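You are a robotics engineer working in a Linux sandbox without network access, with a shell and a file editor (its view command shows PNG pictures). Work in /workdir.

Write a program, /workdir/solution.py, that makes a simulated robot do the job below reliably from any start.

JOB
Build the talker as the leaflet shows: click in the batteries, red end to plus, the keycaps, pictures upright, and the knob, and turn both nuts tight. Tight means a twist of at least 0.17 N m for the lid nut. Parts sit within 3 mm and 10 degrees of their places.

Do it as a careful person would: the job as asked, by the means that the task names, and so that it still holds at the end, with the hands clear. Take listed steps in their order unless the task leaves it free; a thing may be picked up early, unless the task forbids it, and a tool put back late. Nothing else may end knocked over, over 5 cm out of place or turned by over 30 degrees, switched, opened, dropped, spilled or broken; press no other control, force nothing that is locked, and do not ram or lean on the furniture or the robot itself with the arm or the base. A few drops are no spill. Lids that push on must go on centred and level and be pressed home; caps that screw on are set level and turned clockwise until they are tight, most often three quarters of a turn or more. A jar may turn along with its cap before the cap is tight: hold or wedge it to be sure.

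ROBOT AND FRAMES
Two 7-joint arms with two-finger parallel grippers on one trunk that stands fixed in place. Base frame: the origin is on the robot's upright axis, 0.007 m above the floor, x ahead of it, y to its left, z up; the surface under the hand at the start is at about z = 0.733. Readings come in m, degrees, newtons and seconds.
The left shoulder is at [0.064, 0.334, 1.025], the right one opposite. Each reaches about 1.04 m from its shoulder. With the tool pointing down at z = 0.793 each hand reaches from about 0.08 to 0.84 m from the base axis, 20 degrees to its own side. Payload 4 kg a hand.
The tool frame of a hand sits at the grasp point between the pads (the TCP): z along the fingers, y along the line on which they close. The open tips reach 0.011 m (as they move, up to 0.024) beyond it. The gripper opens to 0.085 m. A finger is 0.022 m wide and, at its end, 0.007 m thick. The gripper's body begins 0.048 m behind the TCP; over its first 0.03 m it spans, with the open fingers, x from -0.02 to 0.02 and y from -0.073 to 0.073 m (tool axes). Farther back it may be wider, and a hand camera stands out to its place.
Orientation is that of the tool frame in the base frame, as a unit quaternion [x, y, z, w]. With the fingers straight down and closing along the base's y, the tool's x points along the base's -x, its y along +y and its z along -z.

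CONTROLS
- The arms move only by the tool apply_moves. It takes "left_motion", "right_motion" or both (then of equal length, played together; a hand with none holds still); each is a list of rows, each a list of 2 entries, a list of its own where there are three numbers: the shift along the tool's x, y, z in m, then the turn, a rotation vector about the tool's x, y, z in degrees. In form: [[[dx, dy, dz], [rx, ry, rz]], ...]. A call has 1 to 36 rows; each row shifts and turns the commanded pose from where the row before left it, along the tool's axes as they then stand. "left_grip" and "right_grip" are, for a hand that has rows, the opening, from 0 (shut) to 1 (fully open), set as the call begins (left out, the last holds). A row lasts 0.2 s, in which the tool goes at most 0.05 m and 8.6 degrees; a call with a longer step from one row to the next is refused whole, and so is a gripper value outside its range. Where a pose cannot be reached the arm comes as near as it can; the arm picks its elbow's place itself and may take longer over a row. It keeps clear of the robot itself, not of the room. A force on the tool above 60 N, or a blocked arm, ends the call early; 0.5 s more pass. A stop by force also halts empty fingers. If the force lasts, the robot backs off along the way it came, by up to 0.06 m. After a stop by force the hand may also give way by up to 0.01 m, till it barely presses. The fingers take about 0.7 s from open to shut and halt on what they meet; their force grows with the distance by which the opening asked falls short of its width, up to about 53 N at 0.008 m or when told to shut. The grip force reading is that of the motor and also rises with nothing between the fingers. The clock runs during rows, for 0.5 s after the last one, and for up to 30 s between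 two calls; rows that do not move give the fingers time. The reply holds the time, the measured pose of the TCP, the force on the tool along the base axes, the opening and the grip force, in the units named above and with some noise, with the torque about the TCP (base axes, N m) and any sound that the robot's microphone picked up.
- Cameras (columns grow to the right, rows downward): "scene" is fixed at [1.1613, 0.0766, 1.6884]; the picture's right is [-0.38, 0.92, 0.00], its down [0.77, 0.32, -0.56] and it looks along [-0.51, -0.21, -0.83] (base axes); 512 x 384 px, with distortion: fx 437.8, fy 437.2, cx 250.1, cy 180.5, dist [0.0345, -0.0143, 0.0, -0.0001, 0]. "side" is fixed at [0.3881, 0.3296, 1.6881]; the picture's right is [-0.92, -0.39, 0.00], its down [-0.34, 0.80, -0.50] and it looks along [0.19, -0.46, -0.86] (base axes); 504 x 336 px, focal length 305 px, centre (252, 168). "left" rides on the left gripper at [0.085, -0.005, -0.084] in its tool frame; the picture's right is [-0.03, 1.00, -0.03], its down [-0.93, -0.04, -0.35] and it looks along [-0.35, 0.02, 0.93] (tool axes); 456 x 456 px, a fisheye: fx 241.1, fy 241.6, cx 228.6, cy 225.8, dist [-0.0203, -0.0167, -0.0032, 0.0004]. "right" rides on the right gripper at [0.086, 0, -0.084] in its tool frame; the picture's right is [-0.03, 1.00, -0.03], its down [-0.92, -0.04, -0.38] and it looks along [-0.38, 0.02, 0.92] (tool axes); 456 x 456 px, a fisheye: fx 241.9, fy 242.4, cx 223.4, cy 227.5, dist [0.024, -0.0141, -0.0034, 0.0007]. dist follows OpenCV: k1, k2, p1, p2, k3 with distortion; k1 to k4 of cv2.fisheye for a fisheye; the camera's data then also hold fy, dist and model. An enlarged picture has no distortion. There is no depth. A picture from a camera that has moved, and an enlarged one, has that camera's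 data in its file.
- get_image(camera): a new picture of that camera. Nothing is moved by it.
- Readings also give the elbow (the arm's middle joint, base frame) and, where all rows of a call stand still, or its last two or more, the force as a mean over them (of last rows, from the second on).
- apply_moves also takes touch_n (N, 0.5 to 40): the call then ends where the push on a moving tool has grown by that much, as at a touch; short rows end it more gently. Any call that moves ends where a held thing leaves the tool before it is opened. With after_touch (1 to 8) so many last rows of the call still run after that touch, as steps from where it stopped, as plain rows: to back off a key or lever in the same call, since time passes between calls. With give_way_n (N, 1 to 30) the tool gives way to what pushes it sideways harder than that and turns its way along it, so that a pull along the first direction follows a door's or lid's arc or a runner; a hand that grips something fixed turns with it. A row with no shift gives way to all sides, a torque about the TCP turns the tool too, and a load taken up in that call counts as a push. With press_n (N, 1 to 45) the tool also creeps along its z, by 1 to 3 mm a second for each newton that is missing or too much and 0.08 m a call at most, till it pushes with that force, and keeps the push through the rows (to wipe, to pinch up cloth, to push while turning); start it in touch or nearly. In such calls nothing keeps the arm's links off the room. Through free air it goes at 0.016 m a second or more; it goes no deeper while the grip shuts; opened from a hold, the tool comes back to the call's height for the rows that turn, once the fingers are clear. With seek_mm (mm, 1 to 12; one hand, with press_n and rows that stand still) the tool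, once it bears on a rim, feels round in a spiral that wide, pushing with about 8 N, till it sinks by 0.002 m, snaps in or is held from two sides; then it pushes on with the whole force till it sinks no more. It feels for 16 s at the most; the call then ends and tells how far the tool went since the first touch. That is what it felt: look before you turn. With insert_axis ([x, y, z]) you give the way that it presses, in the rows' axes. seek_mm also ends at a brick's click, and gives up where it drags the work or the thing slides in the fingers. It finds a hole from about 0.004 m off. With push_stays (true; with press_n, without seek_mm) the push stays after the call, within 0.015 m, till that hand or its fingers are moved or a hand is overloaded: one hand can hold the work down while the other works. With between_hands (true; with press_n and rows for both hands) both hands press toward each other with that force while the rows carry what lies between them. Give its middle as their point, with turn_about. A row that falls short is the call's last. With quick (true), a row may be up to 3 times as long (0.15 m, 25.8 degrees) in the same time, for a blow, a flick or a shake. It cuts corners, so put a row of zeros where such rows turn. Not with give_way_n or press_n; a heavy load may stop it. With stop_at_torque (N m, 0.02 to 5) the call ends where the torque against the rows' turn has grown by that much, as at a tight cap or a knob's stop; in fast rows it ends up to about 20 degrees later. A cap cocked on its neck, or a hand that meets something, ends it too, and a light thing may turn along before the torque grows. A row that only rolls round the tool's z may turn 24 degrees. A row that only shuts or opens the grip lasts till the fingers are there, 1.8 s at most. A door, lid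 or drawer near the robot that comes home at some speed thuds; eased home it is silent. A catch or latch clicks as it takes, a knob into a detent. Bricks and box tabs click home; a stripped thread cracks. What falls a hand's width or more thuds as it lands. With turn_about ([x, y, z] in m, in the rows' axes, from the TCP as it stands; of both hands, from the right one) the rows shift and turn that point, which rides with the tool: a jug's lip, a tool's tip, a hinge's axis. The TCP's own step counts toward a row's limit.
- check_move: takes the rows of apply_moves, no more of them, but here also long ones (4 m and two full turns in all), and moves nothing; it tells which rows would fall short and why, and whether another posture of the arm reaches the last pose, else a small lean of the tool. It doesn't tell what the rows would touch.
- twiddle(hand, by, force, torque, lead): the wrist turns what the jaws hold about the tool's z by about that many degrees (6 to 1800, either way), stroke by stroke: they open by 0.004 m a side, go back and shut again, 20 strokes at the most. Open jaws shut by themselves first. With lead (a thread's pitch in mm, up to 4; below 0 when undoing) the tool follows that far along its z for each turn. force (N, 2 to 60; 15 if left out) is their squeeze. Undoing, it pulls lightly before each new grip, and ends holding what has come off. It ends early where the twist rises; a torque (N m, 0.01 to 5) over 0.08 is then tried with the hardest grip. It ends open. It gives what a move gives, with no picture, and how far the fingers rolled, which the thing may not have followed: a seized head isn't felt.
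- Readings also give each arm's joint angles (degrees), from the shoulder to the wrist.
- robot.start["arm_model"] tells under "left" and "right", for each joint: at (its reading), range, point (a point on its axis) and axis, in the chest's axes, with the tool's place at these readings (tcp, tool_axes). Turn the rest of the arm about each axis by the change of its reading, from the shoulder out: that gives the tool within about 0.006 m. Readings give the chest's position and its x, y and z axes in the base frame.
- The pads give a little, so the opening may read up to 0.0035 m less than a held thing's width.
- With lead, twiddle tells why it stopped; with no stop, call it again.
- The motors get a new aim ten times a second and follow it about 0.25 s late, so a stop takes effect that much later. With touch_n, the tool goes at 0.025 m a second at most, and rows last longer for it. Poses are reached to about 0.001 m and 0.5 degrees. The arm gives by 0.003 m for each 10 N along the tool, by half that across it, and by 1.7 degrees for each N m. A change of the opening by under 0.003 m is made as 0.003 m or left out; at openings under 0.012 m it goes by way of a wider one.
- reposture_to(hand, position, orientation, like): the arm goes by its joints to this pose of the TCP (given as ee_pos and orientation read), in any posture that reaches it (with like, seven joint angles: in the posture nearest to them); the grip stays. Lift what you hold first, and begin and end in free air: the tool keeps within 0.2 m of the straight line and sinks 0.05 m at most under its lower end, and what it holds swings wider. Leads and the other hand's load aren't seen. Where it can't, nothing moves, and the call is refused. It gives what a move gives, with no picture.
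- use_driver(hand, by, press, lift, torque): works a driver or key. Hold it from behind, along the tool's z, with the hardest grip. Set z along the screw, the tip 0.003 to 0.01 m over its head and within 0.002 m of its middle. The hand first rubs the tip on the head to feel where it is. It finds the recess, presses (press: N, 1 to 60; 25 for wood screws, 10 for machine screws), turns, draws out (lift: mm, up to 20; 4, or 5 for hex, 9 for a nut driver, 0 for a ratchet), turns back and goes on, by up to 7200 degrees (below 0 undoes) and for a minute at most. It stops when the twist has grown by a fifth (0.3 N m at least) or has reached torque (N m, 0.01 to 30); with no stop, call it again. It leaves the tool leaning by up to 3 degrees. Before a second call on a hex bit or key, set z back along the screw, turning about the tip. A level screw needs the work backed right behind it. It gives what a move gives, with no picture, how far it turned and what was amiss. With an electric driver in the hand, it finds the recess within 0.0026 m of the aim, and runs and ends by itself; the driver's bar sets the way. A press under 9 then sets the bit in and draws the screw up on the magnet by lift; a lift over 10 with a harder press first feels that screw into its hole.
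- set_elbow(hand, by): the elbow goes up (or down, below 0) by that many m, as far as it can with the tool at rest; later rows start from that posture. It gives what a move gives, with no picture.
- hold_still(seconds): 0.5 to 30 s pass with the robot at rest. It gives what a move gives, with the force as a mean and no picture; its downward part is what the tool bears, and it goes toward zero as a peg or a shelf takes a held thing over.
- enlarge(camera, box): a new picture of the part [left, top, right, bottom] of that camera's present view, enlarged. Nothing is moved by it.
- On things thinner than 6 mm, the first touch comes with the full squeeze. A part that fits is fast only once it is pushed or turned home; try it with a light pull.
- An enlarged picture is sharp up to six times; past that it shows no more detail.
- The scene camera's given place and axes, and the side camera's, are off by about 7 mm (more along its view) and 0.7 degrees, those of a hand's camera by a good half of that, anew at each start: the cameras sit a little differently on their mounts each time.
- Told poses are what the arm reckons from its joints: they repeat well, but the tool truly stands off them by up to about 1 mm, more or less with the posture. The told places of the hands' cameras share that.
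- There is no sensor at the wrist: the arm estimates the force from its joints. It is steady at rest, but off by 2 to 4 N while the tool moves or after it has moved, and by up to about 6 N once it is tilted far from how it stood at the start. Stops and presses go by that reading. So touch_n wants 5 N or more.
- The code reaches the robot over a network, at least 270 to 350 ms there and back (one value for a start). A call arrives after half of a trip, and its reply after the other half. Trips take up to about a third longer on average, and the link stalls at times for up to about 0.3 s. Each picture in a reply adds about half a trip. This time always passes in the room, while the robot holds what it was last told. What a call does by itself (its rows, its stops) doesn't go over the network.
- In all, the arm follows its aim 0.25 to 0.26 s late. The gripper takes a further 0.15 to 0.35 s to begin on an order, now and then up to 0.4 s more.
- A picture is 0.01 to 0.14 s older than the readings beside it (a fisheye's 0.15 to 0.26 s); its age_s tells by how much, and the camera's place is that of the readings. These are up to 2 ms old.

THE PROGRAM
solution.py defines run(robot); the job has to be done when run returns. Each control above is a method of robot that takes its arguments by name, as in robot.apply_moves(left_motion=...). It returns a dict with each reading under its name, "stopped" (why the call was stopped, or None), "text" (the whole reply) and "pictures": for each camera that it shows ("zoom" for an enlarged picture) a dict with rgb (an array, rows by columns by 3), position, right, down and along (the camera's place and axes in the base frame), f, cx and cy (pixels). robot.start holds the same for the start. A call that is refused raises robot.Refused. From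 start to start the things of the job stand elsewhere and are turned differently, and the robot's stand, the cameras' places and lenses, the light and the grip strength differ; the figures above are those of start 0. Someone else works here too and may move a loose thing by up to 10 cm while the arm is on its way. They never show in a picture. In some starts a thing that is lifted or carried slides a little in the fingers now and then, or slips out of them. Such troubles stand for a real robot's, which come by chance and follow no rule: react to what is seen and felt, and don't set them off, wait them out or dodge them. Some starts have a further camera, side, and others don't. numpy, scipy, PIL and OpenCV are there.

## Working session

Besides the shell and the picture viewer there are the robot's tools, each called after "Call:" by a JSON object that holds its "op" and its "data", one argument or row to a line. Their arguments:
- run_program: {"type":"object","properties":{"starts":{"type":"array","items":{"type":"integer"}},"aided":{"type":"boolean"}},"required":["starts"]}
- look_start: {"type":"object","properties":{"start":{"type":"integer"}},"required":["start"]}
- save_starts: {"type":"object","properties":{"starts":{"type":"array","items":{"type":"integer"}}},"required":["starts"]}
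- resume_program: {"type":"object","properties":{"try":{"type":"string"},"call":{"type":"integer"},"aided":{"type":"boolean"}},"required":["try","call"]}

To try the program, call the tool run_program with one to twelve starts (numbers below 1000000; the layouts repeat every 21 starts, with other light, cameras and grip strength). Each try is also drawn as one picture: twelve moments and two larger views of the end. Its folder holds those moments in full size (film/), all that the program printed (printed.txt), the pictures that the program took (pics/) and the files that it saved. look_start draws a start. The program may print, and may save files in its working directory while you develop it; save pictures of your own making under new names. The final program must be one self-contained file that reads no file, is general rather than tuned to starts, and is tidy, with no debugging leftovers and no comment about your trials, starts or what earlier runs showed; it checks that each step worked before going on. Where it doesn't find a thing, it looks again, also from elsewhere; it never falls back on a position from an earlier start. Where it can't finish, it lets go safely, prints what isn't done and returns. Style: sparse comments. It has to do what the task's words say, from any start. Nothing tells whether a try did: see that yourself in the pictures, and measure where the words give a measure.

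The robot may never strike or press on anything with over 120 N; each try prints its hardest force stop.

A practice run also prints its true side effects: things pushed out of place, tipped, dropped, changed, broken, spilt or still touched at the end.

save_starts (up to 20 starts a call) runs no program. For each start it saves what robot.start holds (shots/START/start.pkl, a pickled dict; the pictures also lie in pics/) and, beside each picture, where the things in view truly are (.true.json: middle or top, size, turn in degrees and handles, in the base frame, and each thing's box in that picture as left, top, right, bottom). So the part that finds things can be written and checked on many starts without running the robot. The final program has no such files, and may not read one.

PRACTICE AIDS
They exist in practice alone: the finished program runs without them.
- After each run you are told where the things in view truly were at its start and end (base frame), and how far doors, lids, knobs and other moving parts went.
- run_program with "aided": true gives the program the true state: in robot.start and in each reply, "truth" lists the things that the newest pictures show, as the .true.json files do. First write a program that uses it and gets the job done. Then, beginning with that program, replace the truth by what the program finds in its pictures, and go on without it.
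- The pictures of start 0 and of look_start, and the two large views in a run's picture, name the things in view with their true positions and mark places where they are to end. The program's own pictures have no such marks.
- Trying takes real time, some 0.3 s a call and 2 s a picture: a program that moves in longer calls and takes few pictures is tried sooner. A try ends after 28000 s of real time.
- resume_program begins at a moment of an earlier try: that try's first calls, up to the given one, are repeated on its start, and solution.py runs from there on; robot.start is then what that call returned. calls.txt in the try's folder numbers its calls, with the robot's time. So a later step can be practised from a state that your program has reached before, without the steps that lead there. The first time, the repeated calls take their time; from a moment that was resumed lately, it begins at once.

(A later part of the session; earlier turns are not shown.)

```bash
cd /workdir; cat src/10_geometry* src/20_shapes*
```

```text
"""Builds the talker. Lengths are in mm, angles in degrees, poses are 4x4 matrices."""
import contextlib
import functools
import itertools
from collections import namedtuple

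import cv2
import numpy as np
from numpy.linalg import inv, norm
from scipy import ndimage
from scipy.spatial import ConvexHull, KDTree
from scipy.spatial.transform import Rotation


class Trouble(Exception):
    """A step did not work."""


# ---------------------------------------------------------------- geometry

UP = np.array([0.0, 0.0, 1.0])
FLIP = np.diag([1.0, -1.0, -1.0, 1.0])


def frame(place=(0, 0, 0), axes=None):
    pose = np.eye(4)
    pose[:3, 3] = place
    if axes is not None:
        pose[:3, :3] = axes
    return pose


def flat(x=0.0, y=0.0, z=0.0, yaw=0.0):
    c, s = np.cos(np.radians(yaw)), np.sin(np.radians(yaw))
    return np.array([[c, -s, 0, x], [s, c, 0, y], [0, 0, 1, z], [0, 0, 0, 1]])


def turned(x=0.0, y=0.0, z=0.0):
    return frame(axes=cv2.Rodrigues(np.radians([x, y, z]))[0])


def nudge(six):
    return frame(six[:3]) @ turned(*six[3:])


def six_of(pose):
    return np.r_[pose[:3, 3], Rotation.from_matrix(pose[:3, :3]).as_rotvec(degrees=True)]


def moved(pose, points):
    return np.asarray(points, float) @ pose[:3, :3].T + pose[:3, 3]


def raised(pose, height):
    return flat(z=height) @ pose


def wrap(angle, period=360):
    return (angle + period / 2) % period - period / 2


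def bearing(vector):
    return np.degrees(np.arctan2(vector[1], vector[0]))


def yaw_of(pose):
    return bearing(pose[:3, 0])


def tilt_of(pose):
    return np.degrees(np.arccos(np.clip(pose[2, 2], -1, 1)))


def levelled(pose, height):
    return flat(*pose[:2, 3], height, yaw_of(pose))


def apart(a, b):
    return norm(a[:2, 3] - b[:2, 3])


def unit(vectors):
    return vectors / (norm(vectors, axis=-1, keepdims=True) + 1e-12)


def block(x, y, width, depth, bottom, top):
    return np.array([[x - width / 2, y - depth / 2, bottom], [x + width / 2, y + depth / 2, top]])


def corners(box):
    return np.array(list(itertools.product(*box.T)))


def bounds_of(boxes):
    return np.array([np.min(boxes, (0, 1)), np.max(boxes, (0, 1))])


def grown(boxes, margin):
    return [box + np.outer((-1, 1), np.broadcast_to(margin, 3)) for box in boxes]


def lattice(low, high, gap):
    ticks = [np.linspace(a, b, int(np.ceil((b - a) / gap)) + 1) for a, b in zip(low, high)]
    return np.stack(np.meshgrid(*ticks), -1).reshape(-1, len(ticks))


def crossing(points, ray, box):
    """Where rays from the points enter and leave a box, in lengths of the ray."""
    a, b = (box[:, None] - points) / (ray + 1e-9)
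    return np.minimum(a, b).max(1), np.maximum(a, b).min(1)


def hidden(points, eye, boxes):
    """Tells for each point whether a box lies between it and the eye."""
    out = np.zeros(len(points), bool)
    for box in boxes:
        enter, leave = crossing(points, eye - points, box)
        out |= np.maximum(enter, 0.003) < np.minimum(leave, 1)
    return out


def overlap(pose, boxes, tops):
    """By how much boxes at that pose would have to rise to clear the tops of things."""
    local, depth = moved(inv(pose), tops), -np.inf
    enter, leave = crossing(local, -pose[2, :3], bounds_of(boxes))
    local = local[enter < leave]
    for box in boxes:
        enter, leave = crossing(local, -pose[2, :3], box)
        depth = leave[enter < leave].max(initial=depth)
    return depth


class Area:
    """The convex outline of points as seen from above, with a margin round it."""

    def __init__(self, points, margin=0.0):
        ring = [margin * flat(yaw=angle)[:2, 0] for angle in range(0, 360, 20)]
        self.sides = ConvexHull((points[:, None, :2] + ring).reshape(-1, 2)).equations

    def depth(self, points):
        return -(points[..., :2] @ self.sides[:, :2].T + self.sides[:, 2]).max(-1)
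# ---------------------------------------------------------------- shapes of the parts
# An edge sample is a place, a tangent and a shade: +1 where the side to the
# tangent's left is the brighter one, -1 where it is the darker, 0 where unknown.

def line(a, b, z, gap, shade=0):
    a, b = np.array([*a, z], float), np.array([*b, z], float)
    count = max(1, int(norm(b - a) / gap))
    share = (np.arange(count)[:, None] + 0.8) / (count + 0.6)
    return np.c_[a + share * (b - a), np.tile([*unit(b - a), shade], (count, 1))]


def polygon(points, z, gap, shade=0):
    sides = zip(points, np.roll(points, -1, 0))
    return np.vstack([line(a, b, z, gap, shade) for a, b in sides])


def oblong(x, y, width, depth, z, gap, shade=0, corner=0.0):
    points = np.array([(-1, -1), (1, -1), (1, 1), (-1, 1)]) * (width / 2, depth / 2) + (x, y)
    sides = [(a, b, corner * unit(b - a)) for a, b in zip(points, np.roll(points, -1, 0))]
    return np.vstack([line(a + cut, b - cut, z, gap, shade) for a, b, cut in sides])


def octagon(width, depth, cut, z, gap):
    x, y = width / 2, depth / 2
    half = np.array([(x - cut, -y), (x, cut - y), (x, y - cut), (x - cut, y)])
    return polygon([*half, *-half], z, gap)


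def circle(x, y, size, z, count, shade=0, flutes=0, swell=0.0):
    angle = (np.arange(count) + 0.5) * 2 * np.pi / count
    out = np.c_[np.cos(angle), np.sin(angle), 0 * angle]
    radius = (size / 2 + swell * np.cos(flutes * angle))[:, None]
    slope = (-swell * flutes * np.sin(flutes * angle))[:, None]
    tangent = unit(radius * np.cross(UP, out) + slope * out)
    return np.c_[radius * out + (x, y, z), tangent, np.full(count, shade)]


def placed(pose, edges):
    return np.c_[moved(pose, edges[:, :3]), edges[:, 3:6] @ pose[:3, :3].T, edges[:, 6]]


def drum(x, y, size, bottom, top):
    return [block(x, y, size * a, size * b, bottom, top)
            for a, b in ((0.92, 0.38), (0.71, 0.71), (0.38, 0.92))]


def walls(width, depth, thickness, top):
    return [wall for side in (-1, 1) for wall in (
        block(side * (width - thickness) / 2, 0, thickness, depth, 0, top),
        block(0, side * (depth - thickness) / 2, width, thickness, 0, top))]


class Shape:
    """Edges to look for; marks are those that tell the part and its turn at a glance."""

    doubt = 0.0  # how much more readily than usual it fits other things

    def __init__(self, size, face, marks, edges, solids, period=360):
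        self.size, self.face, self.solids, self.period = size, face, solids, period
        self.round, self.big = period < 90, size[0] > 100
        self.radius = size[0] / 2 if self.round else np.hypot(*size) / 2
        self.footprint = corners(block(0, 0, *size, 0, 0))[::2]
        self.marks, self.edges = np.vstack(marks), np.vstack([*marks, *edges])
        self.tops = np.vstack([lattice((*low[:2], high[2]), high, 6) for low, high in solids])
        self.bounds = bounds_of(solids)
        self.rest = -self.bounds[0, 2]
        self.stride = 4.0 if self.big else self.radius / 16 + 0.1
        self.turns = [0] if self.round else np.arange(0, period, 4 if self.big else 9)

    def middle(self, pose):
        return moved(pose, self.face * UP)

    def laid_flat(self, pose):
        return flat(*self.middle(pose) - self.face * UP, yaw_of(pose))

    def seen_from(self, eye, coarse=False):
        edges = self.marks if coarse else self.edges
        return edges[~hidden(edges[:, :3], eye, self.solids)]

    def joined(self, other, pose):
        """This shape with another one built into it."""
        some = slice(None, 0 if other.round else None, 1 if other.big else 5)
        return Shape(self.size, pose[2, 3] + other.face if other.big else self.face,
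                     [self.marks, placed(pose, other.marks[some])],
                     [self.edges[len(self.marks):], placed(pose, other.edges[len(other.marks):][some])],
                     self.solids + [box + pose[:3, 3] for box in other.solids])


class Cell(Shape):
    """A battery along x, red end ahead; its outline depends on the point of view."""

    def __init__(self):
        super().__init__((50.5, 14.2), 0.0, [np.zeros((0, 7))], [],
                         [block(0, 0, 49.7, 14.2, -3, 3), block(0, 0, 49.7, 7, -7.1, 7.1)])

    def seen_from(self, eye, coarse=False):
        middle = np.arctan2(eye[2], eye[1])
        half = np.arccos(self.rest / max(np.hypot(eye[1], eye[2]), 8))
        rows = []
        for angle in (middle - half, middle + half):
            y, z = 6.73 * np.cos(angle), 6.73 * np.sin(angle)
            rows += [(x, y, z, 1, 0, 0, 0) for x in np.arange(-23, 23, 2.0)]
        arcs = [(10.35, 7.1, 0.75, 1), (23.0, 7.1, 0.75, 0)]
        arcs.append((-24.85, 6.45, 1.8, 0) if eye[0] < -45 else (-24.5, 7.1, 0.75, 0))
        if eye[0] > 45:
            arcs.append((24.85, 2.6, 1.9, 0))
        for x, radius, span, shade in arcs:
            for angle in middle + np.linspace(-span, span, 18) * half:
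                c, s = np.cos(angle), np.sin(angle)
                rows.append((x, radius * c, radius * s, 0, -s, c, shade))
        return np.array(rows)


class Toppled(Shape):
    """A part that has tipped over about y, with the point pivot of its axis over the origin. On its way
    back up it next rests at the angle goal. Barrels are its round sections: size, bottom and top."""

    def __init__(self, angle, pivot, edges, boxes=(), barrels=(), goal=10, doubt=0.06):
        self.boxes, self.barrels, self.goal, self.doubt = boxes, barrels, goal, doubt
        period = 360 if angle < 180 else 0 if barrels else 90
        self.rims = np.vstack([*edges, *(circle(0, 0, size, z, 48) for size, *ends in barrels for z in ends)])
        turn = turned(y=angle) @ flat(z=-pivot)
        self.turn = raised(turn, -placed(turn, self.rims)[:, 2].min())
        edges = placed(self.turn, self.rims)
        box = bounds_of([edges[:, :3]])
        super().__init__(2 * abs(box).max(0)[:2], box[1, 2] / 2, [edges], [], [box], period)

    def seen_from(self, eye, coarse=False):
        eye, edges = moved(inv(self.turn), eye), [self.rims]
        for (size, bottom, top), side in itertools.product(self.barrels, (-1, 1)):
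            angle = bearing(eye) + side * np.degrees(np.arccos(min(size / 2 / norm(eye[:2]), 1)))
            outline = [(size / 2, 0, z, 0, 0, 1, 0) for z in np.arange(bottom + 1, top - 0.5)]
            edges.append(placed(flat(yaw=angle), np.array(outline)))
        edges = np.vstack(edges)
        out = hidden(edges[:, :3], eye, self.boxes)
        x, y, z = (edges[:, :3] + np.arange(0.5, 40)[:, None, None] * unit(eye - edges[:, :3])).T
        for size, bottom, top in self.barrels:
            out |= ((np.hypot(x, y) < size / 2) & (bottom < z) & (z < top)).any(1)
        return placed(self.turn, edges[~out])


# Each key: its switch on the board, the shade of its picture, the picture's outline.
KEYS = {
    'more': ((-54, 25), -1, [(0, 13.2), (-9.1, 3.6), (-3.15, 3.6), (-3.15, -4.85), (3.15, -4.85),
                             (3.15, 3.6), (9.1, 3.6)]),
    'drink': ((0, 25), 1, [(7.2, 13.5), (1.8, 13.2), (-0.1, 8.5), (-6.8, 8.5), (-4.4, -5.25),
                           (4.4, -5.25), (6.8, 8.5), (1.4, 8.5), (2.9, 11.9), (7.2, 12.2)]),
    'eat': ((54, 25), -1, [(8.7, 12.2), (7.4, 13.4), (-0.9, 5.2), (-0.2, 4.8), (-10.05, 4.8),
                           (-9.4, 1.1), (-7.2, -2.05), (-3.9, -4.15), (0, -4.9), (3.9, -4.15),
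                           (7.2, -2.05), (9.4, 1.1), (10.05, 4.8), (1.3, 4.8)]),
    'yes': ((-54, -25), 1, [(10.6, 10.05), (7.8, 12.4), (-2.45, -0.05), (-7.3, 4.9), (-9.9, 2.35),
                            (-3.6, -4.1), (-1.0, -4.1)]),
    'no': ((0, -25), 1, [(-5.95, 12.45), (-8.45, 9.9), (-2.55, 4), (-8.45, -1.9), (-5.95, -4.45),
                         (0, 1.4), (5.95, -4.45), (8.45, -1.9), (2.55, 4), (8.45, 9.9),
                         (5.95, 12.45), (0, 6.6)]),
    'help': ((54, -25), -1, [(-2.85, 13.55), (-1.35, 0.8), (1.35, 0.8), (2.85, 13.55)]),
}
SWITCHES = [key[0] for key in KEYS.values()]
BOARD_Y = -30.0
WINDOWS = [(x, y + BOARD_Y) for x, y in SWITCHES]
SLOTS = [(-26.7, 58.0), (29.2, 58.0)]
STUDS = [(-94.0, -12.0), (94.0, -12.0)]
RING, SHAFT = (-78.8, 58.0), (80.0, 58.0)
CAP_EDGES = [oblong(0, 0, 36.1, 36.1, 14.25, 3, corner=3.5), oblong(0, 0, 33.1, 33.1, 15.9, 2.5, corner=2.5),
             oblong(0, 0, 41.1, 41.1, 1.45, 2.5, corner=2.5)]
CAP_SOLIDS = [block(0, 0, size, size, 0, top) for size, top in ((40.8, 1.3), (35.8, 14.2), (33, 15.8))]


def keycap_shape(name):
    _, shade, picture = KEYS[name]
    marks = [polygon(1.007 * np.array(picture), 16, 0.7, shade), CAP_EDGES[0]]
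    if name == 'help':
        marks.append(circle(0, -3.25, 4.8, 16, 20, shade))
    return Shape((41, 41), 16, marks, CAP_EDGES[1:], CAP_SOLIDS)


def case_shape():
    arm, bar = 3.85, 1.25
    plus = np.array([(arm, -bar), (arm, bar), (bar, bar), (bar, arm), (-bar, arm), (-bar, bar),
                     (-arm, bar), (-arm, -bar), (-bar, -bar), (-bar, -arm), (bar, -arm), (bar, -bar)])
    marks = [octagon(215.8, 179.8, 7.05, 13, 5), oblong(0, 0, 208.5, 172.5, 13, 6, corner=8),
             oblong(0, 0, 208.5, 172.5, 6.25, 6, corner=8),
             circle(*RING, 28.9, 12.6, 20), oblong(*SHAFT, 17.6, 17.6, 21.8, 2, corner=1),
             oblong(1.1, 58, 111.2, 21.6, 10.35, 4, -1, corner=1)]
    edges = [circle(x, y, 9.3, 11.6, 10) for x in (-72, 72) for y in (12, -72)]
    for x, y in SLOTS:
        edges += [oblong(x - 18.65, y, 7.7, 2.5, 10.35, 1.2, 1),
                  polygon(plus + (x + 18.65, y), 10.35, 2)]
    edges.append(circle(*SHAFT, 3.5, 43, 10))
    solids = [block(0, 0, 208, 172, 0, 6.1), *walls(215.6, 179.6, 3.4, 12.8), *drum(*RING, 28.6, 0, 12.4),
              block(*SHAFT, 17.6, 17.6, 0, 21.6), block(*SHAFT, 6, 6, 0, 42.8),
              block(1.1, 58, 111, 21.4, 0, 10.2), block(-27, -30, 5, 5, 0, 19), block(27, 8, 5, 5, 0, 19)]
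    for stud in STUDS:
        edges += [circle(*stud, 11.9, 27.5, 16), circle(*stud, 4.05, 40.2, 10)]
        solids += [block(*stud, 11, 11, 0, 27.3), block(*stud, 6, 6, 0, 40)]
    solids += [block(x, 58, width, 20, 0, 21) for x, width in ((-54, 3), (1.2, 5), (56.5, 3))]
    return Shape((216, 180), 13, marks, edges, solids)


def board_shape():
    marks = [oblong(0, 0, 160, 100, 2, 8, corner=4), oblong(27, 0, 14, 14, 2.6, 1.5),
             circle(-27, 0, 6, 2, 14), circle(27, 38, 6, 2, 14)]
    edges, solids = [], [block(0, 0, 160, 100, 0, 1.8)]
    for x, y in SWITCHES:
        marks += [oblong(x, y, 28.1, 28.1, 2, 4, corner=4), oblong(x, y, 6.2, 6.2, 18.2, 3, 1)]
        edges.append(oblong(x, y, 15.6, 15.6, 11.8, 4, corner=1))
        solids += [block(x, y, 15.6, 15.6, 0, 11.8), block(x, y, 6.2, 6.2, 0, 18.2)]
    return Shape((160, 100), 2, marks, edges, solids)


def lid_shape():
    grille = [(i, j) for i in range(-3, 4) for j in range(-3, 4) if i * i + j * j in (0, 8, 9)]
    marks = [oblong(0, 0, 215.4, 179.5, 19.6, 8, corner=9), circle(*SHAFT, 8.3, 19.6, 16, -1),
             oblong(0, 28, 76, 14, 36.4, 3, corner=4)]
    marks += [oblong(x, y, 38.3, 38.3, 19.6, 5, corner=1) for x, y in WINDOWS]
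    edges = [circle(x, y, 6.7, 19.6, 12) for x, y in STUDS]
    edges += [circle(-79 + 5.4 * i, 58 + 5.4 * j, 2.8, 19.6, 4, -1) for i, j in grille]
    bars = [(0, 52, 215, 75.4), (0, -82, 215, 15.4), (0, -30, 147, 11.5), (-27, -30, 15.5, 89),
            (27, -30, 15.5, 89), (-90.4, -30, 34.3, 89), (90.4, -30, 34.3, 89)]
    solids = [block(*bar, 15, 19.4) for bar in bars]
    solids += [*walls(215.2, 179.3, 3, 19.4), block(0, 28, 75.6, 13.6, 19, 36.6)]
    return Shape((216, 180), 19.6, marks, edges, solids)


CASE, BOARD, LID, CELL = case_shape(), board_shape(), lid_shape(), Cell()
KEYCAPS = {name: keycap_shape(name) for name in KEYS}
SPEAKER = Shape((38, 38), 21, [circle(0, 0, 33.85, 21, 60, -1), circle(0, 0, 38, 20.3, 30)], [],
                drum(0, 0, 38, 0, 20.2), period=0)
NUT = Shape((24, 24), 12, [circle(0, 0, 22.85, 11.9, 72, 0, 18, 0.35), circle(0, 0, 6.6, 12, 28)], [],
            drum(0, 0, 24, 0, 11.7), period=20)
KNOB = Shape((26, 26), 17, [circle(0, 0, 23.7, 17, 72, 0, 12, 0.45),
                            circle(0, 0, 25.0, 16.3, 72, 0, 12, 0.45)], [],
             drum(0, 0, 26, 0, 16.2), period=30)
```

```bash
cd /workdir; cat src/40_arm* src/50_parts*
```

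```text
# ---------------------------------------------------------------- the arms

UPPER_ARM, FOREARM, HAND = 420.8, 314.4, 309.5
OPEN = 85.0
STILL = [[0, 0, 0], [0, 0, 0]]
MOST_TWIST = 0.5  # N m; well above the twist asked for, as the reading is rough


def tool(place, spin, tilt=0.0):
    """Fingers down and camera toward spin, then the fingers tilted toward the camera's side."""
    return flat(*place, spin) @ FLIP @ turned(y=tilt)


def spin_and_lean(pose):
    lean = unit(np.cross(pose[:3, 2], UP)) * (180 - tilt_of(pose))
    spin = yaw_of(turned(*-lean) @ pose)
    return spin, moved(flat(yaw=-spin), lean)


def tip_depth(width):
    return np.sqrt(57.5 ** 2 - (width / 2 - 5.5) ** 2) - 33


def finger_boxes(width):
    half, tip = width / 2, tip_depth(width)
    boxes = [block(0, 0, 40, width + 62, -80, tip - 52)]
    for side in (-1, 1):
        boxes += [block(0, side * (half + 3.5), 22, 7, tip - 7, tip),
                  block(0, side * (half + 7), 22, 14, tip - 39, tip - 7),
                  block(0, side * (half + 16), 30, 32, tip - 52, tip - 37)]
    return boxes


def hand_boxes(width):
    return [*finger_boxes(width), block(0, 0, 76, 90, -135, -78), block(72, 0, 86, 70, -140, -62),
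            block(-50, 0, 30, 60, -135, -85), block(32, 0, 166, 100, -330, -135)]


def wrist_of(poses):
    return poses[..., :3, 3] - HAND * poses[..., :3, 2]


def rows_of(poses):
    changes = np.array([six_of(inv(a) @ b) for a, b in zip(poses, poses[1:])])
    return (changes.reshape(-1, 2, 3) / [[1000], [1]]).tolist()


def fisheye_spots(picture, camera, points):
    local = moved(inv(camera), points)
    off = np.hypot(local[..., 0], local[..., 1]) + 1e-9
    angle = np.arctan2(off, local[..., 2])
    bent = angle * np.polyval([*picture['dist'][::-1], 1], angle ** 2)
    return (local[..., :2] * (bent / off)[..., None] * (picture['f'], picture['fy'])
            + (picture['cx'], picture['cy']))


class Arm:
    def __init__(self, robot, side):
        self.robot, self.side = robot, side
        self.sign = 1 if side == 'right' else -1
        self.shoulder = 1000 * np.array(robot.start['chest position']) + (60, -330 * self.sign, 0)
        self.read(robot.start)
        self.aim = self.pose
        self.lens = robot.get_image(camera=side)['pictures'][side]
        self.mount = inv(self.pose) @ camera_pose(self.lens)
        self.mount_error = np.eye(4)
        self.parked = tool((340, -270 * self.sign, 960), 0)
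        self.load = self.held = None
        self.clicked, self.snags = False, []

    def read(self, reply):
        def reading(name):
            return np.array(reply[f'{self.side}_{name}'])

        self.pose = frame(1000 * reading('ee_pos'), Rotation.from_quat(reading('orientation')).as_matrix())
        self.width, self.joints = 1000 * float(reading('width')), reading('joint angles')
        self.squeeze = float(reading('finger_force'))
        return reply

    def heading(self, point):
        return bearing(point[:2] - self.shoulder[:2])

    def drawn_in(self, pose, distance):
        return flat(*distance * unit(self.shoulder[:2] - wrist_of(pose)[:2])) @ pose

    def posture(self, poses):
        """The joint angles in radians, as the right arm counts them, with the elbow straight up."""
        x, y, z = (wrist_of(poses) - self.shoulder).T
        cosine = (x * x + y * y + z * z - UPPER_ARM ** 2 - FOREARM ** 2) / (2 * UPPER_ARM * FOREARM)
        swing, elbow = np.arctan2(y, x), np.arccos(np.clip(cosine, -1, 1))
        lift = (np.arctan2(np.hypot(x, y), z)
                - np.arctan2(FOREARM * np.sin(elbow), UPPER_ARM + FOREARM * np.cos(elbow)))
        hand = Rotation.from_euler('zy', -np.array([swing, lift + elbow]).T).as_matrix() @ poses[..., :3, :3]
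        return np.array([swing, lift, 0 * x, elbow, -np.arctan2(hand[..., 1, 2], hand[..., 0, 2]),
                         np.arccos(hand[..., 2, 2]), np.arctan2(hand[..., 2, 1], hand[..., 2, 0])])

    def strain(self, poses, airspace, other):
        """How ill tool poses suit the arm: infinite out of reach; high where a joint leaves the airspace,
        near the other arm, where it was held up before, and where the wrist is about to flip over."""
        swing, lift, _, elbow, twist, bend, roll = self.posture(poses)
        wrist = wrist_of(poses)
        span = norm(wrist - self.shoulder, axis=-1)
        swing = swing - FOREARM * np.sin(elbow) * np.sin(roll / 3) / span
        joint = self.shoulder[:2] + (UPPER_ARM * np.sin(lift) * np.array([np.cos(swing), np.sin(swing)])).T
        outside = -np.minimum(airspace.depth(joint), airspace.depth(wrist))
        slack = np.degrees(np.arccos(poses[..., 2, 2].clip(-1)) - lift - elbow)
        twist, bend, roll = np.degrees(np.abs([twist, bend, roll]))
        gaps = norm(np.array([poses[:, :2, 3], wrist[:, :2]]) - other.parked[:2, 3], axis=2)
        excess = np.array([2 * (roll - 130), 3 * (span - 695), 5 * (outside - 30), 8 * (12 - slack),
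                           3 * (240 - gaps[0]), 4 * (210 - gaps[1]),
                           *(2 * (70 - norm(wrist - snag, axis=1)) for snag in self.snags)])
        reached = (330 < span) & (span < 722) & (twist < 75) & (12 < bend) & (bend < 112) & (roll < 160)
        return np.where(reached, roll / 8 + excess.clip(0).sum(0), np.inf)

    def joints_for(self, pose):
        return np.degrees(self.posture(pose)) * np.resize((self.sign, 1), 7)

    def is_twisted(self):
        """Tells whether the wrist has flipped over or the elbow has sunk to one side."""
        sunk = (self.joints[2] + self.joints[6] / 3) * np.sin(np.radians(self.joints[1]))
        return abs(self.joints[4] - self.joints_for(self.pose)[4]) > 90 or abs(sunk) > 30

    def reposture(self, pose):
        self.read(self.robot.reposture_to(
            hand=self.side, position=list(pose[:3, 3] / 1000), like=list(self.joints_for(pose)),
            orientation=list(Rotation.from_matrix(pose[:3, :3]).as_quat())))
        self.aim = self.pose

    def steps(self, start, end, speed):
        """Poses on the way: the wrist swings about the shoulder and rolls without passing its stop."""
        def values(pose):
            spin, lean = spin_and_lean(pose)
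            way = (wrist_of(pose) - self.shoulder)[:2]
            return [bearing(way), norm(way), bearing(way) + wrap(spin - bearing(way)), pose[2, 3], *lean]

        def pose_of(heading, radius, spin, height, *lean):
            wrist = self.shoulder + radius * flat(yaw=heading)[:3, 0]
            pose = flat(*wrist, spin) @ turned(*lean) @ FLIP @ flat(z=HAND)
            return raised(pose, height - pose[2, 3])

        way = abs(np.subtract(values(end), values(start)))
        for count in itertools.count(int(max(5 * norm(end[:3, 3] - start[:3, 3]) / speed, way[2] / 8.4)) + 2):
            poses = [pose_of(*step) for step in np.linspace(values(start), values(end), count)]
            if (norm(rows_of(poses), axis=2) < (0.049, 8.5)).all():
                return poses[1:]

    def play(self, rows, width=None, **options):
        options[f'{self.side}_motion'] = rows
        if width is not None:
            options[f'{self.side}_grip'] = float(np.clip(width / OPEN, 0, 1))
        reply = self.read(self.robot.apply_moves(**options))
        self.clicked |= any(word in str(reply.get('heard')) for word in ('snap', 'click'))
        lag = six_of(inv(self.aim) @ self.pose)
        lost = reply['stopped'] or 'press_n' in options or norm(lag[:3]) > 3 or norm(lag[3:]) > 2
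        self.aim = self.pose if lost else self.aim @ nudge(0.25 * lag)
        if self.load:
            part = self.load.part
            part.pose = self.pose @ self.held
            if self.width < 5 or 'left the tool' in str(reply['stopped']):
                raise Trouble(f'the {part.name} slipped out of the fingers')
        return reply

    def move(self, *targets, speed=240, rest=1, **options):
        poses = [self.aim]
        for target in targets:
            poses += self.steps(poses[-1], target, speed)
        poses += [poses[-1]] * rest
        for first in range(0, len(poses) - 1, 36):
            part = poses[first:first + 37]
            self.aim = part[-1]
            reply = self.play(rows_of(part), **options)
            if reply['stopped']:
                break
        return reply

    def go(self, *targets, **options):
        """A move through free air, which has to arrive."""
        stopped = self.move(*targets, **options)['stopped']
        if stopped or norm(self.pose[:3, 3] - targets[-1][:3, 3]) > 15:
            self.snags.append(wrist_of(targets[-1]))
            raise Trouble(f'the {self.side} hand did not arrive: {stopped}')

    def lower(self, *targets):
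        """Goes down gently; tells how far above the last target the hand came to rest."""
        self.move(*targets, touch_n=8, rest=0)
        return self.pose[2, 3] - targets[-1][2, 3]

    def downward(self):
        """The arm yields outward as it pushes down, so a push is aimed a little inward."""
        return unit(-4 * UP - flat(yaw=self.heading(self.pose[:3, 3]))[:3, 0])

    def press(self, force):
        self.move(frame(62 * self.downward()) @ self.aim, touch_n=force, rest=0)

    def bear_down(self, **options):
        self.play([STILL] * 6, press_n=10, insert_axis=list(-self.pose[2, :3]), **options)

    def grip(self, width):
        return self.play([STILL], width)

    def twiddle(self, angle, torque):
        """One stroke on a nut, which ends with open fingers; tells whether the twist rose to the torque."""
        reply = self.read(self.robot.twiddle(hand=self.side, by=angle, lead=1.0, torque=torque,
                                             force=15 if angle > 10 else 60))
        self.aim = self.pose
        return bool(reply['stopped'])

    def wrench(self, step, count):
        """A stroke with a push that holds the work still; tells whether the nut stopped it.
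        Slick pads get a nut further in brisk steps, with the fingertips on the lid."""
        height, push, guard = (-3, 15, {}) if step > 5 else (2.5, 22, {'stop_at_torque': MOST_TWIST})
        self.rise(height)
        self.grip(0)
        if self.width < 18:
            raise Trouble('the fingers missed the nut')
        before = self.pose
        self.play([STILL] * 7, press_n=push, insert_axis=list(self.downward() @ self.pose[:3, :3]))
        stopped = self.play([[[0, 0, 0], [0, 0, step]]] * count, **guard)['stopped']
        slid = self.pose[2, 3] < before[2, 3] - 2
        self.grip(self.width + 8)
        return stopped and not slid

    def rise(self, height=45):
        self.move(raised(self.aim, height), speed=120)

    def let_go(self, gap):
        self.load = None
        self.grip(self.width + 2 * gap)
        self.rise()

    def screens(self):
        return [(self.pose, finger_boxes(self.width))]

    def look(self, point, radius):
        """An enlarged picture of a ball in space."""
        camera = self.pose @ self.mount @ self.mount_error
        ray = unit(point - camera[:3, 3])
        side = unit(np.cross(ray, camera[:3, 1]))
        rim = point + radius * np.array([side, -side, np.cross(ray, side), np.cross(side, ray)])
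        spots = fisheye_spots(self.lens, camera, rim)
        size = self.lens['rgb'].shape[0]
        half = int(np.clip(np.ptp(spots, axis=0).max() / 2, size / 12, size / 3))
        left, top = np.clip(spots.mean(0), half + 20, size - half - 20).astype(int) - half
        picture = self.enlarge((left, top, left + 2 * half, top + 2 * half))
        return View(picture, self.mount_error, self.screens())

    def find(self, part, guess, slack, depth=0):
        view = self.look(part.shape.middle(guess), part.shape.radius + 16)
        if self.load and self.load.part is not part:
            view.screens.append((self.pose @ self.held, grown(self.load.part.shape.solids, 1)))
        share, pose = view.locate(part.shape, guess, 10, 10, slack)
        if depth:
            share, pose = max([(share, pose), *view.sweep(part.shape, pose, depth, slack)],
                              key=lambda fit: fit[0] - norm((fit[1] - guess)[:3, 3] * (0.04, 0.04, 0.02)))
        if share < CONFIRMED:
            raise Trouble(f'the {part.name} is not where it was expected')
        return pose

    def find_load(self):
        self.held = inv(self.pose) @ self.find(self.load.part, self.pose @ self.held, LOOSE, depth=8)

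    def enlarge(self, box):
        box = np.clip(box, 0, self.lens['rgb'].shape[0]).astype(int).tolist()
        return self.robot.enlarge(camera=self.side, box=box)['pictures']['zoom']

    def scan(self):
        """One wide, sharp picture, pasted together from enlarged ones at one exposure."""
        tile, focal, centre = 380, 760.0, np.array([760.0, 400 - 960 * self.mount[0, 2]])
        whole = self.robot.get_image(camera=self.side)['pictures'][self.side]
        rgb = np.zeros((3 * tile, 4 * tile, 3), np.uint8)
        for top, left in itertools.product(range(0, 3 * tile, tile), range(0, 4 * tile, tile)):
            rows, columns = np.mgrid[top:top + tile, left:left + tile]
            slopes = (np.dstack([columns, rows]) + 0.5 - centre) / focal
            spots = fisheye_spots(whole, np.eye(4), np.dstack([slopes, np.ones_like(rows)]))
            part = self.enlarge([*spots.min((0, 1)) - 2, *spots.max((0, 1)) + 3])
            sharp = sampled(part['rgb'], slopes * part['f'] + (part['cx'], part['cy']) - 0.5)
            gain = np.median((sampled(whole['rgb'], spots - 0.5) + 1) / (sharp + 1), (0, 1))
            rgb[rows, columns] = np.clip(sharp * gain, 0, 255)
        return View(dict(whole, rgb=rgb, f=focal, cx=centre[0], cy=centre[1]),
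                    self.mount_error, self.screens())

    def viewpoint(self, point, distance, spin, tilt):
        """The tool pose whose camera looks at the point from that distance."""
        pose = tool((0, 0, 0), spin, tilt)
        return frame(point - moved(pose @ self.mount, (0, 0, distance))) @ pose
# ---------------------------------------------------------------- the parts and how to hold them

TILTS = (0, 8, -8, 15, -15, 22, -22, 29, -29, 36, 43, 50)
ENDS, SIDES, AROUND = range(0, 360, 180), range(0, 360, 90), range(0, 360, 30)
SEAT_GAP, PICK_GAP = 2.5, 6.0
STROKE = 50  # the fingers can turn a nut this far without meeting a keycap
BOARD_SEAT, LID_SEAT = flat(0, BOARD_Y, 11.7), flat(z=12.4)

Grasp = namedtuple('Grasp', 'pose width spin tilt')


def grasps(tip, width, spins, spots=((0, 0),)):
    """Tool poses in the part's frame, with the fingers' lowest corners at the height tip."""
    found = []
    for spot, spin, tilt in itertools.product(spots, spins, TILTS):
        heel = 11 * np.sin(np.radians(tilt))
        pose = flat(*spot, tip, spin) @ tool((heel, 0, abs(heel)), 0, tilt) @ flat(z=-tip_depth(width))
        found.append(Grasp(pose, width, spin, tilt))
    return found


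def toppled_forms(shape):
    """The other ways in which a part can come to lie after a fall, each with its grasps."""
    if shape is NUT:
        holes = [circle(0, 0, 6.6, z, 20) for z in (0, 12)]
        return {Toppled(90, 6, holes, barrels=[(23.2, 0.2, 11.8)]): grasps(3, 24, ENDS)}
    if shape is KNOB:
        body = dict(pivot=8, barrels=[(25.1, 0.2, 16.5)])
        return {Toppled(180, edges=[circle(0, 0, 7, 0, 24, 1)], **body, goal=95, doubt=-0.14): grasps(3, 25.5, AROUND),
                Toppled(90, edges=[circle(0, 0, 7, 0, 36)], **body): grasps(3, 25.5, ENDS)}
    if shape is SPEAKER:
        body = dict(pivot=16, edges=[circle(0, 0, 33.85, 21, 48)], barrels=[(21.8, 0.5, 9), (37.6, 12, 20.5)])
        return {Toppled(180, **body, goal=90): grasps(12.5, 22, AROUND),
                Toppled(94, **body, doubt=0): grasps(10, 38, ENDS), Toppled(54, **body): grasps(8, 38, ENDS)}
    if shape in KEYCAPS.values():
        underside = [oblong(0, 0, 41, 41, 0, 2, corner=2.5), oblong(0, 0, 7.8, 7.8, 0, 1)]
        body = dict(pivot=5, edges=CAP_EDGES[:2] + underside, boxes=CAP_SOLIDS)
        return {Toppled(180, **body, goal=103): grasps(3, 41, SIDES), Toppled(101, **body): grasps(9, 41, ENDS)}
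    return {}


class Part:
    """Its seat is a pose in the case; higher than entry above that it touches nothing."""

    def __init__(self, name, shape, grasps=(), seat=None, entry=0, steepest=0, clicks=False):
        self.name, self.shape = name, shape
        self.forms = {shape: grasps, **toppled_forms(shape)}
        self.seat, self.entry, self.steepest, self.clicks = seat, entry, steepest, clicks
        self.pose = self.seatable = None
        self.wound = self.searches = 0

    @property
    def grasps(self):
        return self.forms[self.shape]

    @property
    def toppled(self):
        return isinstance(self.shape, Toppled)

    @property
    def tops(self):
        return moved(self.pose, self.shape.tops)

    def goes_in_with(self, grasp, tops):
        return (abs(grasp.tilt) <= self.steepest and (self.shape is not NUT or grasp.spin % 180 == 0)
                and overlap(self.seat @ grasp.pose, hand_boxes(grasp.width + 2 * SEAT_GAP), tops) < 0)


def names(parts):
    return ', '.join(part.name for part in parts)


def empty_case():
    return Part('case', CASE, grasps(7.5, 3.7, (0, 180), list(itertools.product((-50, 0, 50), (-88, 88))))
                + grasps(7.5, 3.7, (90, 270), list(itertools.product((-106, 106), (-55, 22)))))


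def parts_in_order():
    cell = grasps(-4.6, 14.1, (0, 180)) + grasps(-5.4, 49.7, (90, 270))
    handle = grasps(28.5, 14, (0, 180), [(0, 28)]) + grasps(24, 76, (90, 270), [(0, 28)])
    parts = [
        *(Part('battery', CELL, cell, flat(*slot, 17.45), entry=14, steepest=15, clicks=True) for slot in SLOTS),
        Part('speaker', SPEAKER, grasps(10, 38, AROUND), flat(*RING, 5.9), entry=10, steepest=36),
        Part('board', BOARD, grasps(4, 15.6, SIDES, SWITCHES[1::3]), BOARD_SEAT, entry=11, steepest=29),
        *(Part(f'{name} keycap', KEYCAPS[name], grasps(3.5, 36, SIDES), BOARD_SEAT @ flat(*switch, 12.3),
               entry=9, steepest=15, clicks=True) for name, switch in zip(KEYS, SWITCHES)),
        Part('lid', LID, handle, LID_SEAT, entry=24, steepest=43),
        *(Part('nut', NUT, grasps(3, 24, AROUND), flat(*stud, 34, STROKE / 2), entry=10) for stud in STUDS),
        Part('knob', KNOB, grasps(4.5, 25.5, AROUND), flat(*SHAFT, 33), entry=13, steepest=22, clicks=True)]
    tops = CASE.tops
    for part in parts:
        part.seatable = np.array([part.goes_in_with(grasp, tops) for grasp in part.grasps])
        tops = np.vstack([tops, moved(part.seat, part.shape.tops)])
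    return parts
```

```bash
cd /workdir; cat src/60_bench* src/70_plan*
```

```text
# ---------------------------------------------------------------- what lies where

STATIONS = [((510, -300, 1170), (510, 210, 1170)), ((460, -470, 1120), (440, 60, 1120)),
            ((620, -170, 1090), (620, 260, 1090))]


def arch(values):
    """The lowest profile that rises once and falls once, a step ahead of the values."""
    values = ndimage.maximum_filter1d(np.maximum(values, 0.0), 3)
    return np.minimum(np.maximum.accumulate(values), np.maximum.accumulate(values[::-1])[::-1])


class Bench:
    """Keeps track of the things on the table and moves the hands clear of them."""

    def __init__(self, robot):
        self.arms = [Arm(robot, 'right'), Arm(robot, 'left')]
        self.case, self.loose, self.fitted = empty_case(), parts_in_order(), []
        self.height = 740.0
        self.clutter = np.zeros((0, 3))
        self.ground = self.airspace = self.first_yaw = None

    def obstacles(self, *but):
        return np.vstack([self.clutter] + [part.tops for part in (self.case, *self.loose)
                                           if part.pose is not None and part not in but])

    def travel(self, arm, target, width=None, margin=None):
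        for other in self.arms:
            if other is not arm and apart(other.pose, other.parked) > 20:
                self.park(other)
        if arm.is_twisted() and not arm.load:
            self.park(arm)
        arm.go(*self.route(arm, target, width or 0, margin or (12 if arm.load else 30)), width=width)

    def park(self, arm):
        arm.move(*self.route(arm, arm.parked, 0, 40), rest=0)
        if arm.is_twisted() or abs(arm.joints[2]) > 30:
            arm.reposture(arm.parked)

    def route(self, arm, target, width, margin):
        """A way over low things, drawn toward the shoulder where it meets tall ones."""
        tops = self.obstacles(arm.load and arm.load.part)
        bodies = [(np.eye(4), grown(hand_boxes(max(arm.width, width)), 5))]
        if arm.load:
            bodies.append((arm.held, grown(arm.load.part.shape.solids, (8, 8, 0))))

        def lift(pose):
            return max(overlap(pose @ offset, boxes, tops) for offset, boxes in bodies) + margin

        def pull(pose):
            return next((by for by in range(0, 200, 20) if lift(arm.drawn_in(pose, by)) < 80), 0)

        steps = [arm.pose, *arm.steps(arm.pose, target, 100 if arm.load else 170)]
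        pulls = arch([pull(pose) for pose in steps])
        if pulls.any():
            steps = [arm.pose, *map(arm.drawn_in, steps, pulls), target]
        return [*map(raised, steps, arch([min(lift(pose), 80) for pose in steps])), target]

    def calibrate(self):
        """Looks at the case from several sides to learn how the cameras sit and how high the table is."""
        for arm, station in zip(self.arms, STATIONS[0]):
            arm.reposture(tool(station, 0, 22))
        views = [arm.look(np.array([700, 0.5 * arm.pose[1, 3], self.height]), 400) for arm in self.arms]
        for stations in STATIONS:
            share, self.case.pose = best_of(fit for view in views
                                            for fit in view.sweep(CASE, view.hunt(CASE, self.height)[1], 24))
            if share > CONFIRMED:
                break
            views = self.scans(stations)
        else:
            raise Trouble('the case is not to be seen')
        self.height = np.mean([self.calibrate_arm(arm) for arm in self.arms[::-1]])

    def calibrate_arm(self, arm):
        for _ in range(3):
            sightings = []
            for turn, tilt, distance in ((0, 15, 380), (60, 42, 300), (75, 8, 280), (-70, 8, 280)):
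                middle = self.case.pose[:3, 3]
                pose = arm.viewpoint(middle, distance, arm.heading(middle) + arm.sign * turn, tilt)
                while norm(wrist_of(pose) - arm.shoulder) > 690:
                    pose = arm.drawn_in(pose, 10)
                self.travel(arm, pose, OPEN)
                view = arm.look(middle, 165)
                _, pose = view.locate(CASE, self.case.pose, 105, 12)
                share, pose = best_of(view.sweep(CASE, pose, 4 if sightings else 24))
                if share > CONFIRMED:
                    sightings.append((view, pose))
                    self.case.pose = levelled(pose, pose[2, 3])
            if len(sightings) == 4:
                mount_error, pose, discord = fit_mount(sightings, CASE)
                if discord < 2:
                    arm.mount_error, self.case.pose = mount_error, pose
                    return pose[2, 3]
        raise Trouble(f'the {arm.side} camera gives no steady view of the case')

    def scans(self, stations):
        views = []
        for arm, station in zip(self.arms, stations):
            self.travel(arm, tool(station, 0, 22), 0)
            views.append(arm.scan())
        return views

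    def take_stock(self):
        views = self.scans(STATIONS[0])
        missing = self.survey([self.case, *self.loose], views)
        if missing:
            raise Trouble(f'not to be seen: {names(missing)}')
        outline = np.vstack([moved(part.pose, part.shape.footprint) for part in (self.case, *self.loose)])
        self.ground, self.first_yaw = Area(outline), yaw_of(self.case.pose)
        self.airspace = Area(np.vstack([outline, *(arm.shoulder for arm in self.arms)]))
        self.map_clutter(views)

    def survey(self, missing, views=None):
        """Looks all over the table for these parts; gives those that are not to be seen."""
        for stations in STATIONS:
            if missing:
                missing, views = self.identify(missing, views or self.scans(stations)), None
        return missing

    def on_table(self, part, pose):
        return levelled(pose, self.height + part.shape.rest)

    def is_perched(self, part):
        return part.pose[2, 3] > self.height + part.shape.rest + 2.5

    def identify(self, wanted, views):
        """Finds parts, first where they lay, then anywhere; gives those that are still missing."""
        def screen(part):
            for view in views:
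                view.screens.append((part.pose, grown([part.shape.bounds], 4)))

        def spotted(part, find):
            fits = []
            for view in views:
                share, pose = find(view)
                if share > FOUND:
                    fits.append((share - apart(pose, view.pose) / 1500, pose))
                    if fits[-1][0] > 0.6:
                        break
            if fits:
                part.pose = self.on_table(part, best_of(fits)[1])
                screen(part)
            return bool(fits)

        for part in (self.case, *self.loose):
            if part not in wanted:
                screen(part)
        wanted = [part for part in sorted(wanted, key=lambda part: not part.shape.big) if part.pose is None
                  or not spotted(part, lambda view: view.locate(part.shape, self.on_table(part, part.pose), 8, 8))]
        return [part for part in wanted
                if not spotted(part, lambda view: view.hunt(part.shape, self.height + part.shape.rest))]

    def map_clutter(self, views):
        """Takes sharp edges that belong to no part for other things, and long ones at the back for tall."""
        x, y = np.mgrid[340:1100:2, -850:850:2]
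        places = np.dstack([x, y, np.full(x.shape, self.height)])
        edges, blank = np.zeros((2, *x.shape), bool)
        for view in views:
            patch, clear = view.flatten(places, view.image)
            sharp = norm(cv2.GaussianBlur(patch, (0, 0), 0.7) - cv2.GaussianBlur(patch, (0, 0), 1.6), axis=2) > 5
            edges |= clear & sharp
            blank |= ndimage.binary_erosion(clear & ~sharp, iterations=2)
        for part in (self.case, *self.loose):
            outline = Area(moved(part.pose, part.shape.footprint), 26 if part.shape.big else 10)
            edges[edges] = outline.depth(places[edges]) < 0
        labels, _ = ndimage.label(ndimage.binary_dilation(edges, iterations=2))
        lengths = np.array([0] + [2 * norm(labels[box].shape) for box in ndimage.find_objects(labels)])
        length = lengths[labels] * edges
        behind = np.maximum.accumulate((length > 320) & ~blank & (x > 780)).cumsum(0)
        heights = ndimage.maximum_filter(np.where(behind, 25 + 4.5 * behind, 12 * (length > 45)), 3)
        tops = (places + heights[..., None] * UP)[::3, ::3][heights[::3, ::3] > 0]
        self.clutter = tops[self.ground.depth(tops) > -150]

    def sight(self, arm, part):
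        """Takes a close look at a part on the table."""
        pose = arm.find(part, part.pose, LYING)
        yaw = yaw_of(part.pose if part.shape.round else pose)
        part.pose = flat(*pose[:2, 3], self.height + part.shape.rest, yaw)
# ---------------------------------------------------------------- choosing hands, grasps and places
# Holds are tables of costs, with a row for each arm and a column for each grasp of a part.

EASY, DETOUR, AWKWARD = 90, 150, 200


def kept(part, holds):
    """The cheapest of the holds that each hold can turn into without letting go."""
    if not part.shape.round:
        return holds
    by_spin = holds.reshape(*holds.shape[:-1], -1, len(TILTS))
    return np.tile(by_spin.min(-2), by_spin.shape[-2])


def least(holds):
    return holds.min((-2, -1))


class Planner(Bench):
    def strains(self, hands):
        return np.stack([arm.strain(hands.reshape(-1, 4, 4), self.airspace, other).reshape(hands.shape[:-2])
                         for arm, other in itertools.permutations(self.arms)], -2)

    def efforts(self, part, poses):
        hands = raised(poses[..., None, :, :] @ np.array([grasp.pose for grasp in part.grasps]), 35)
        return self.strains(hands) + [abs(grasp.tilt) + 40 * (grasp.width > 45) for grasp in part.grasps]

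    def tour(self, point, distance, count):
        """Points a camera at a point from one side after another; gives the arm each time."""
        hands = np.array([self.arms[0].viewpoint(point - (short, 0, 0), distance, spin, tilt) for short in (0, 110)
                          for spin in range(0, 360, 20) for tilt in (0, 10, 22, 34, 44)])
        cameras, tops = hands @ self.arms[0].mount, self.obstacles()
        ways = unit(point - cameras[:, :3, 3])
        costs = (self.strains(hands) + 150 * norm(ways - cameras[:, :3, 2], axis=1)
                 + [10 * max(overlap(hand, hand_boxes(OPEN), tops) + 30, 0) for hand in hands])
        for _ in range(count):
            side, index = np.unravel_index(costs.argmin(), costs.shape)
            if costs[side, index] < AWKWARD:
                self.travel(self.arms[side], hands[index], OPEN)
                yield self.arms[side]
                costs += 700 * (0.6 - norm(ways - ways[index], axis=1)).clip(0)
                costs[side] -= 20

    def holds(self, part, pose, *ignored, allowed=True):
        costs = np.where(allowed, self.efforts(part, pose), np.inf)
        tops = self.obstacles(part, *ignored)
        tops = tops[norm(tops[:, :2] - pose[:2, 3], axis=1) < part.shape.radius + 180]
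        for index in np.flatnonzero(costs.min(0) < np.inf):
            grasp = part.grasps[index]
            boxes = hand_boxes(grasp.width + 2 * PICK_GAP) + finger_boxes(grasp.width)
            depth = overlap(pose @ grasp.pose, grown(boxes, (2, 2, 0)), tops)
            if part is self.case:
                depth = max(depth, overlap(grasp.pose, hand_boxes(grasp.width + 2 * PICK_GAP), part.shape.tops))
            if depth > 0:
                costs[:, index] += AWKWARD + 10 * depth
        return costs

    def seat_holds(self, part, case_pose):
        return self.holds(part, case_pose @ part.seat, self.case, allowed=part.seatable)

    def choose(self, part, starts, ends):
        """The arm that is to move the part, and its grasps at the start and at the end."""
        side, first = np.unravel_index((starts + kept(part, ends)).argmin(), starts.shape)
        arm, grasp = self.arms[side], part.grasps[first]
        last = (kept(part, self.only(arm, part, grasp)) + ends)[side].argmin()
        return arm, grasp, part.grasps[last]

    def only(self, arm, part, grasp):
        return np.where(np.outer([other is arm for other in self.arms],
                                 [other is grasp for other in part.grasps]), 0, np.inf)

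    def free_places(self, part, lane):
        shape = part.shape
        crowd = KDTree(self.obstacles(part)[:, :2])
        cover = lattice(*shape.bounds * (1, 1, 0), 20) * (0.8 if shape.round else 1)
        spots = lattice((380, -800, 0), (900, 800, 0), 20)
        spots = spots[self.ground.depth(spots) > shape.size[1] / 2 - 40]
        for turn in [0] if shape.round else range(0, 360, 30):
            pose = flat(0, 0, self.height + shape.rest, yaw_of(self.case.pose) + turn)
            points = spots[:, None] + moved(pose, cover)
            room = crowd.query(points[..., :2], distance_upper_bound=40)[0].min(1)
            if lane:
                room = np.minimum(room, 8 - lane.depth(points).max(1))
            free = (room > (15 if shape.big else 26)) & (self.ground.depth(points).min(1) > -40)
            yield from (frame(spot) @ pose for spot in spots[free])

    def stopover(self, part, picks, case_pose, lane=None):
        """Where to set a part down so that it is then easy to take to its seat, and the holds there."""
        picks, seats = kept(part, picks), kept(part, self.seat_holds(part, case_pose))

        def cost(holds, places):
            way = sum(norm(places[..., :2, 3] - end[:2, 3], axis=-1) for end in (part.pose, case_pose))
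            onward = np.minimum(least(holds + seats), 2 * (AWKWARD + least(holds)))
            return least(picks + holds) + onward + way / 10

        places = np.array(list(self.free_places(part, lane)))
        hopes = [hope for first in range(0, len(places), 400) for batch in [places[first:first + 400]]
                 for hope in cost(self.efforts(part, batch), batch)]
        best, lowest = None, np.inf
        for index in np.argsort(hopes)[:80]:
            if hopes[index] + 20 < lowest:
                holds = self.holds(part, places[index])
                if cost(holds, places[index]) < lowest:
                    best, lowest = (places[index], holds), cost(holds, places[index])
        if best is None:
            raise Trouble(f'there is no room to set the {part.name} down')
        return best

    def righting(self, part, goal):
        """The arm, the grasp and the tool pose over a bare spot that tip a toppled part back to that angle."""
        spots = np.unique([place[:3, 3] + 55 * UP for place in self.free_places(part, None)], axis=0).reshape(-1, 3)
        tops = self.obstacles(part)
        room = np.minimum(KDTree(tops[:, :2]).query(spots[:, :2])[0], self.ground.depth(spots) + 20)
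        crowding = norm(spots - part.pose[:3, 3], axis=1) / 10 - 3 * room.clip(max=80)
        crowding += self.strains(np.array([tool(spot, 0) for spot in spots]).reshape(-1, 4, 4)).min(0)
        leans = [tool((0, 0, 0), spin, tilt) for spin in range(0, 360, 30) for tilt in (-40, -30, 40, 50, 60)]
        hands = np.array([frame(spot) @ leans @ flat(z=-20) for spot in spots]).reshape(-1, 4, 4)
        axes = np.array([(inv(grasp.pose) @ part.shape.turn)[:3, 2] for grasp in part.grasps])
        tilts = np.degrees(np.arccos((axes @ hands[:, 2, :3].T).clip(-1, 1)))
        costs = self.holds(part, part.pose)[..., None] + 8 * abs(tilts - goal)
        totals = costs.min(1) + self.strains(hands) + crowding.repeat(len(leans))
        for choice in np.argsort(totals, axis=None)[:np.count_nonzero(totals < np.inf)]:
            side, index = np.unravel_index(choice, totals.shape)
            if overlap(hands[index], hand_boxes(OPEN), tops) < -50:
                return self.arms[side], part.grasps[costs[side, :, index].argmin()], hands[index]
        raise Trouble(f'there is no way to stand the {part.name} up')

    def lanes(self):
        """Places that the case can slide to, each with its lane and the parts that lie in that."""
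        start = self.case.pose
        for x, y, turn in itertools.product(range(-220, 61, 20), range(-210, 211, 30), range(-24, 25, 12)):
            place = flat(start[0, 3] + x, start[1, 3] + y, self.height, self.first_yaw + turn)
            if self.ground.depth(moved(place, CASE.footprint)).min() > -40:
                lane = Area(np.vstack([moved(start, 0.98 * CASE.footprint), moved(place, 1.1 * CASE.footprint)]))
                if (lane.depth(self.clutter) < 0).all():
                    yield place, lane, [part for part in self.loose if lane.depth(part.tops).max() > 0]

    def best_lane(self, part):
        """The slide that brings the part's seat within reach and leaves the least work for later."""
        lanes = list(self.lanes())
        places = np.array([place for place, _, _ in lanes]).reshape(-1, 4, 4)
        costs = np.array([norm(six_of(inv(self.case.pose) @ place) * (1, 1, 0, 0, 0, 4)) / 150
                          + sum(5 if other.shape.big else 1.5 for other in blockers)
                          for place, _, blockers in lanes])
        for other in self.loose:
            picks = self.holds(other, other.pose)
            seats = np.where(other.seatable, self.efforts(other, places @ other.seat), np.inf)
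            indirect = least(kept(other, picks) + seats) >= least(picks) + least(seats) + DETOUR
            costs += np.where(least(seats) < EASY, indirect + least(seats) / 400, np.inf if other is part else 1.7)
        grips = self.holds(self.case, self.case.pose)
        for index in np.argsort(costs)[:np.count_nonzero(costs < np.inf)]:
            place, _, blockers = lanes[index]
            if least(grips + self.holds(self.case, place, *blockers)) < least(grips) + DETOUR:
                return lanes[index]
        raise Trouble(f'the place of the {part.name} cannot be brought within reach')
```

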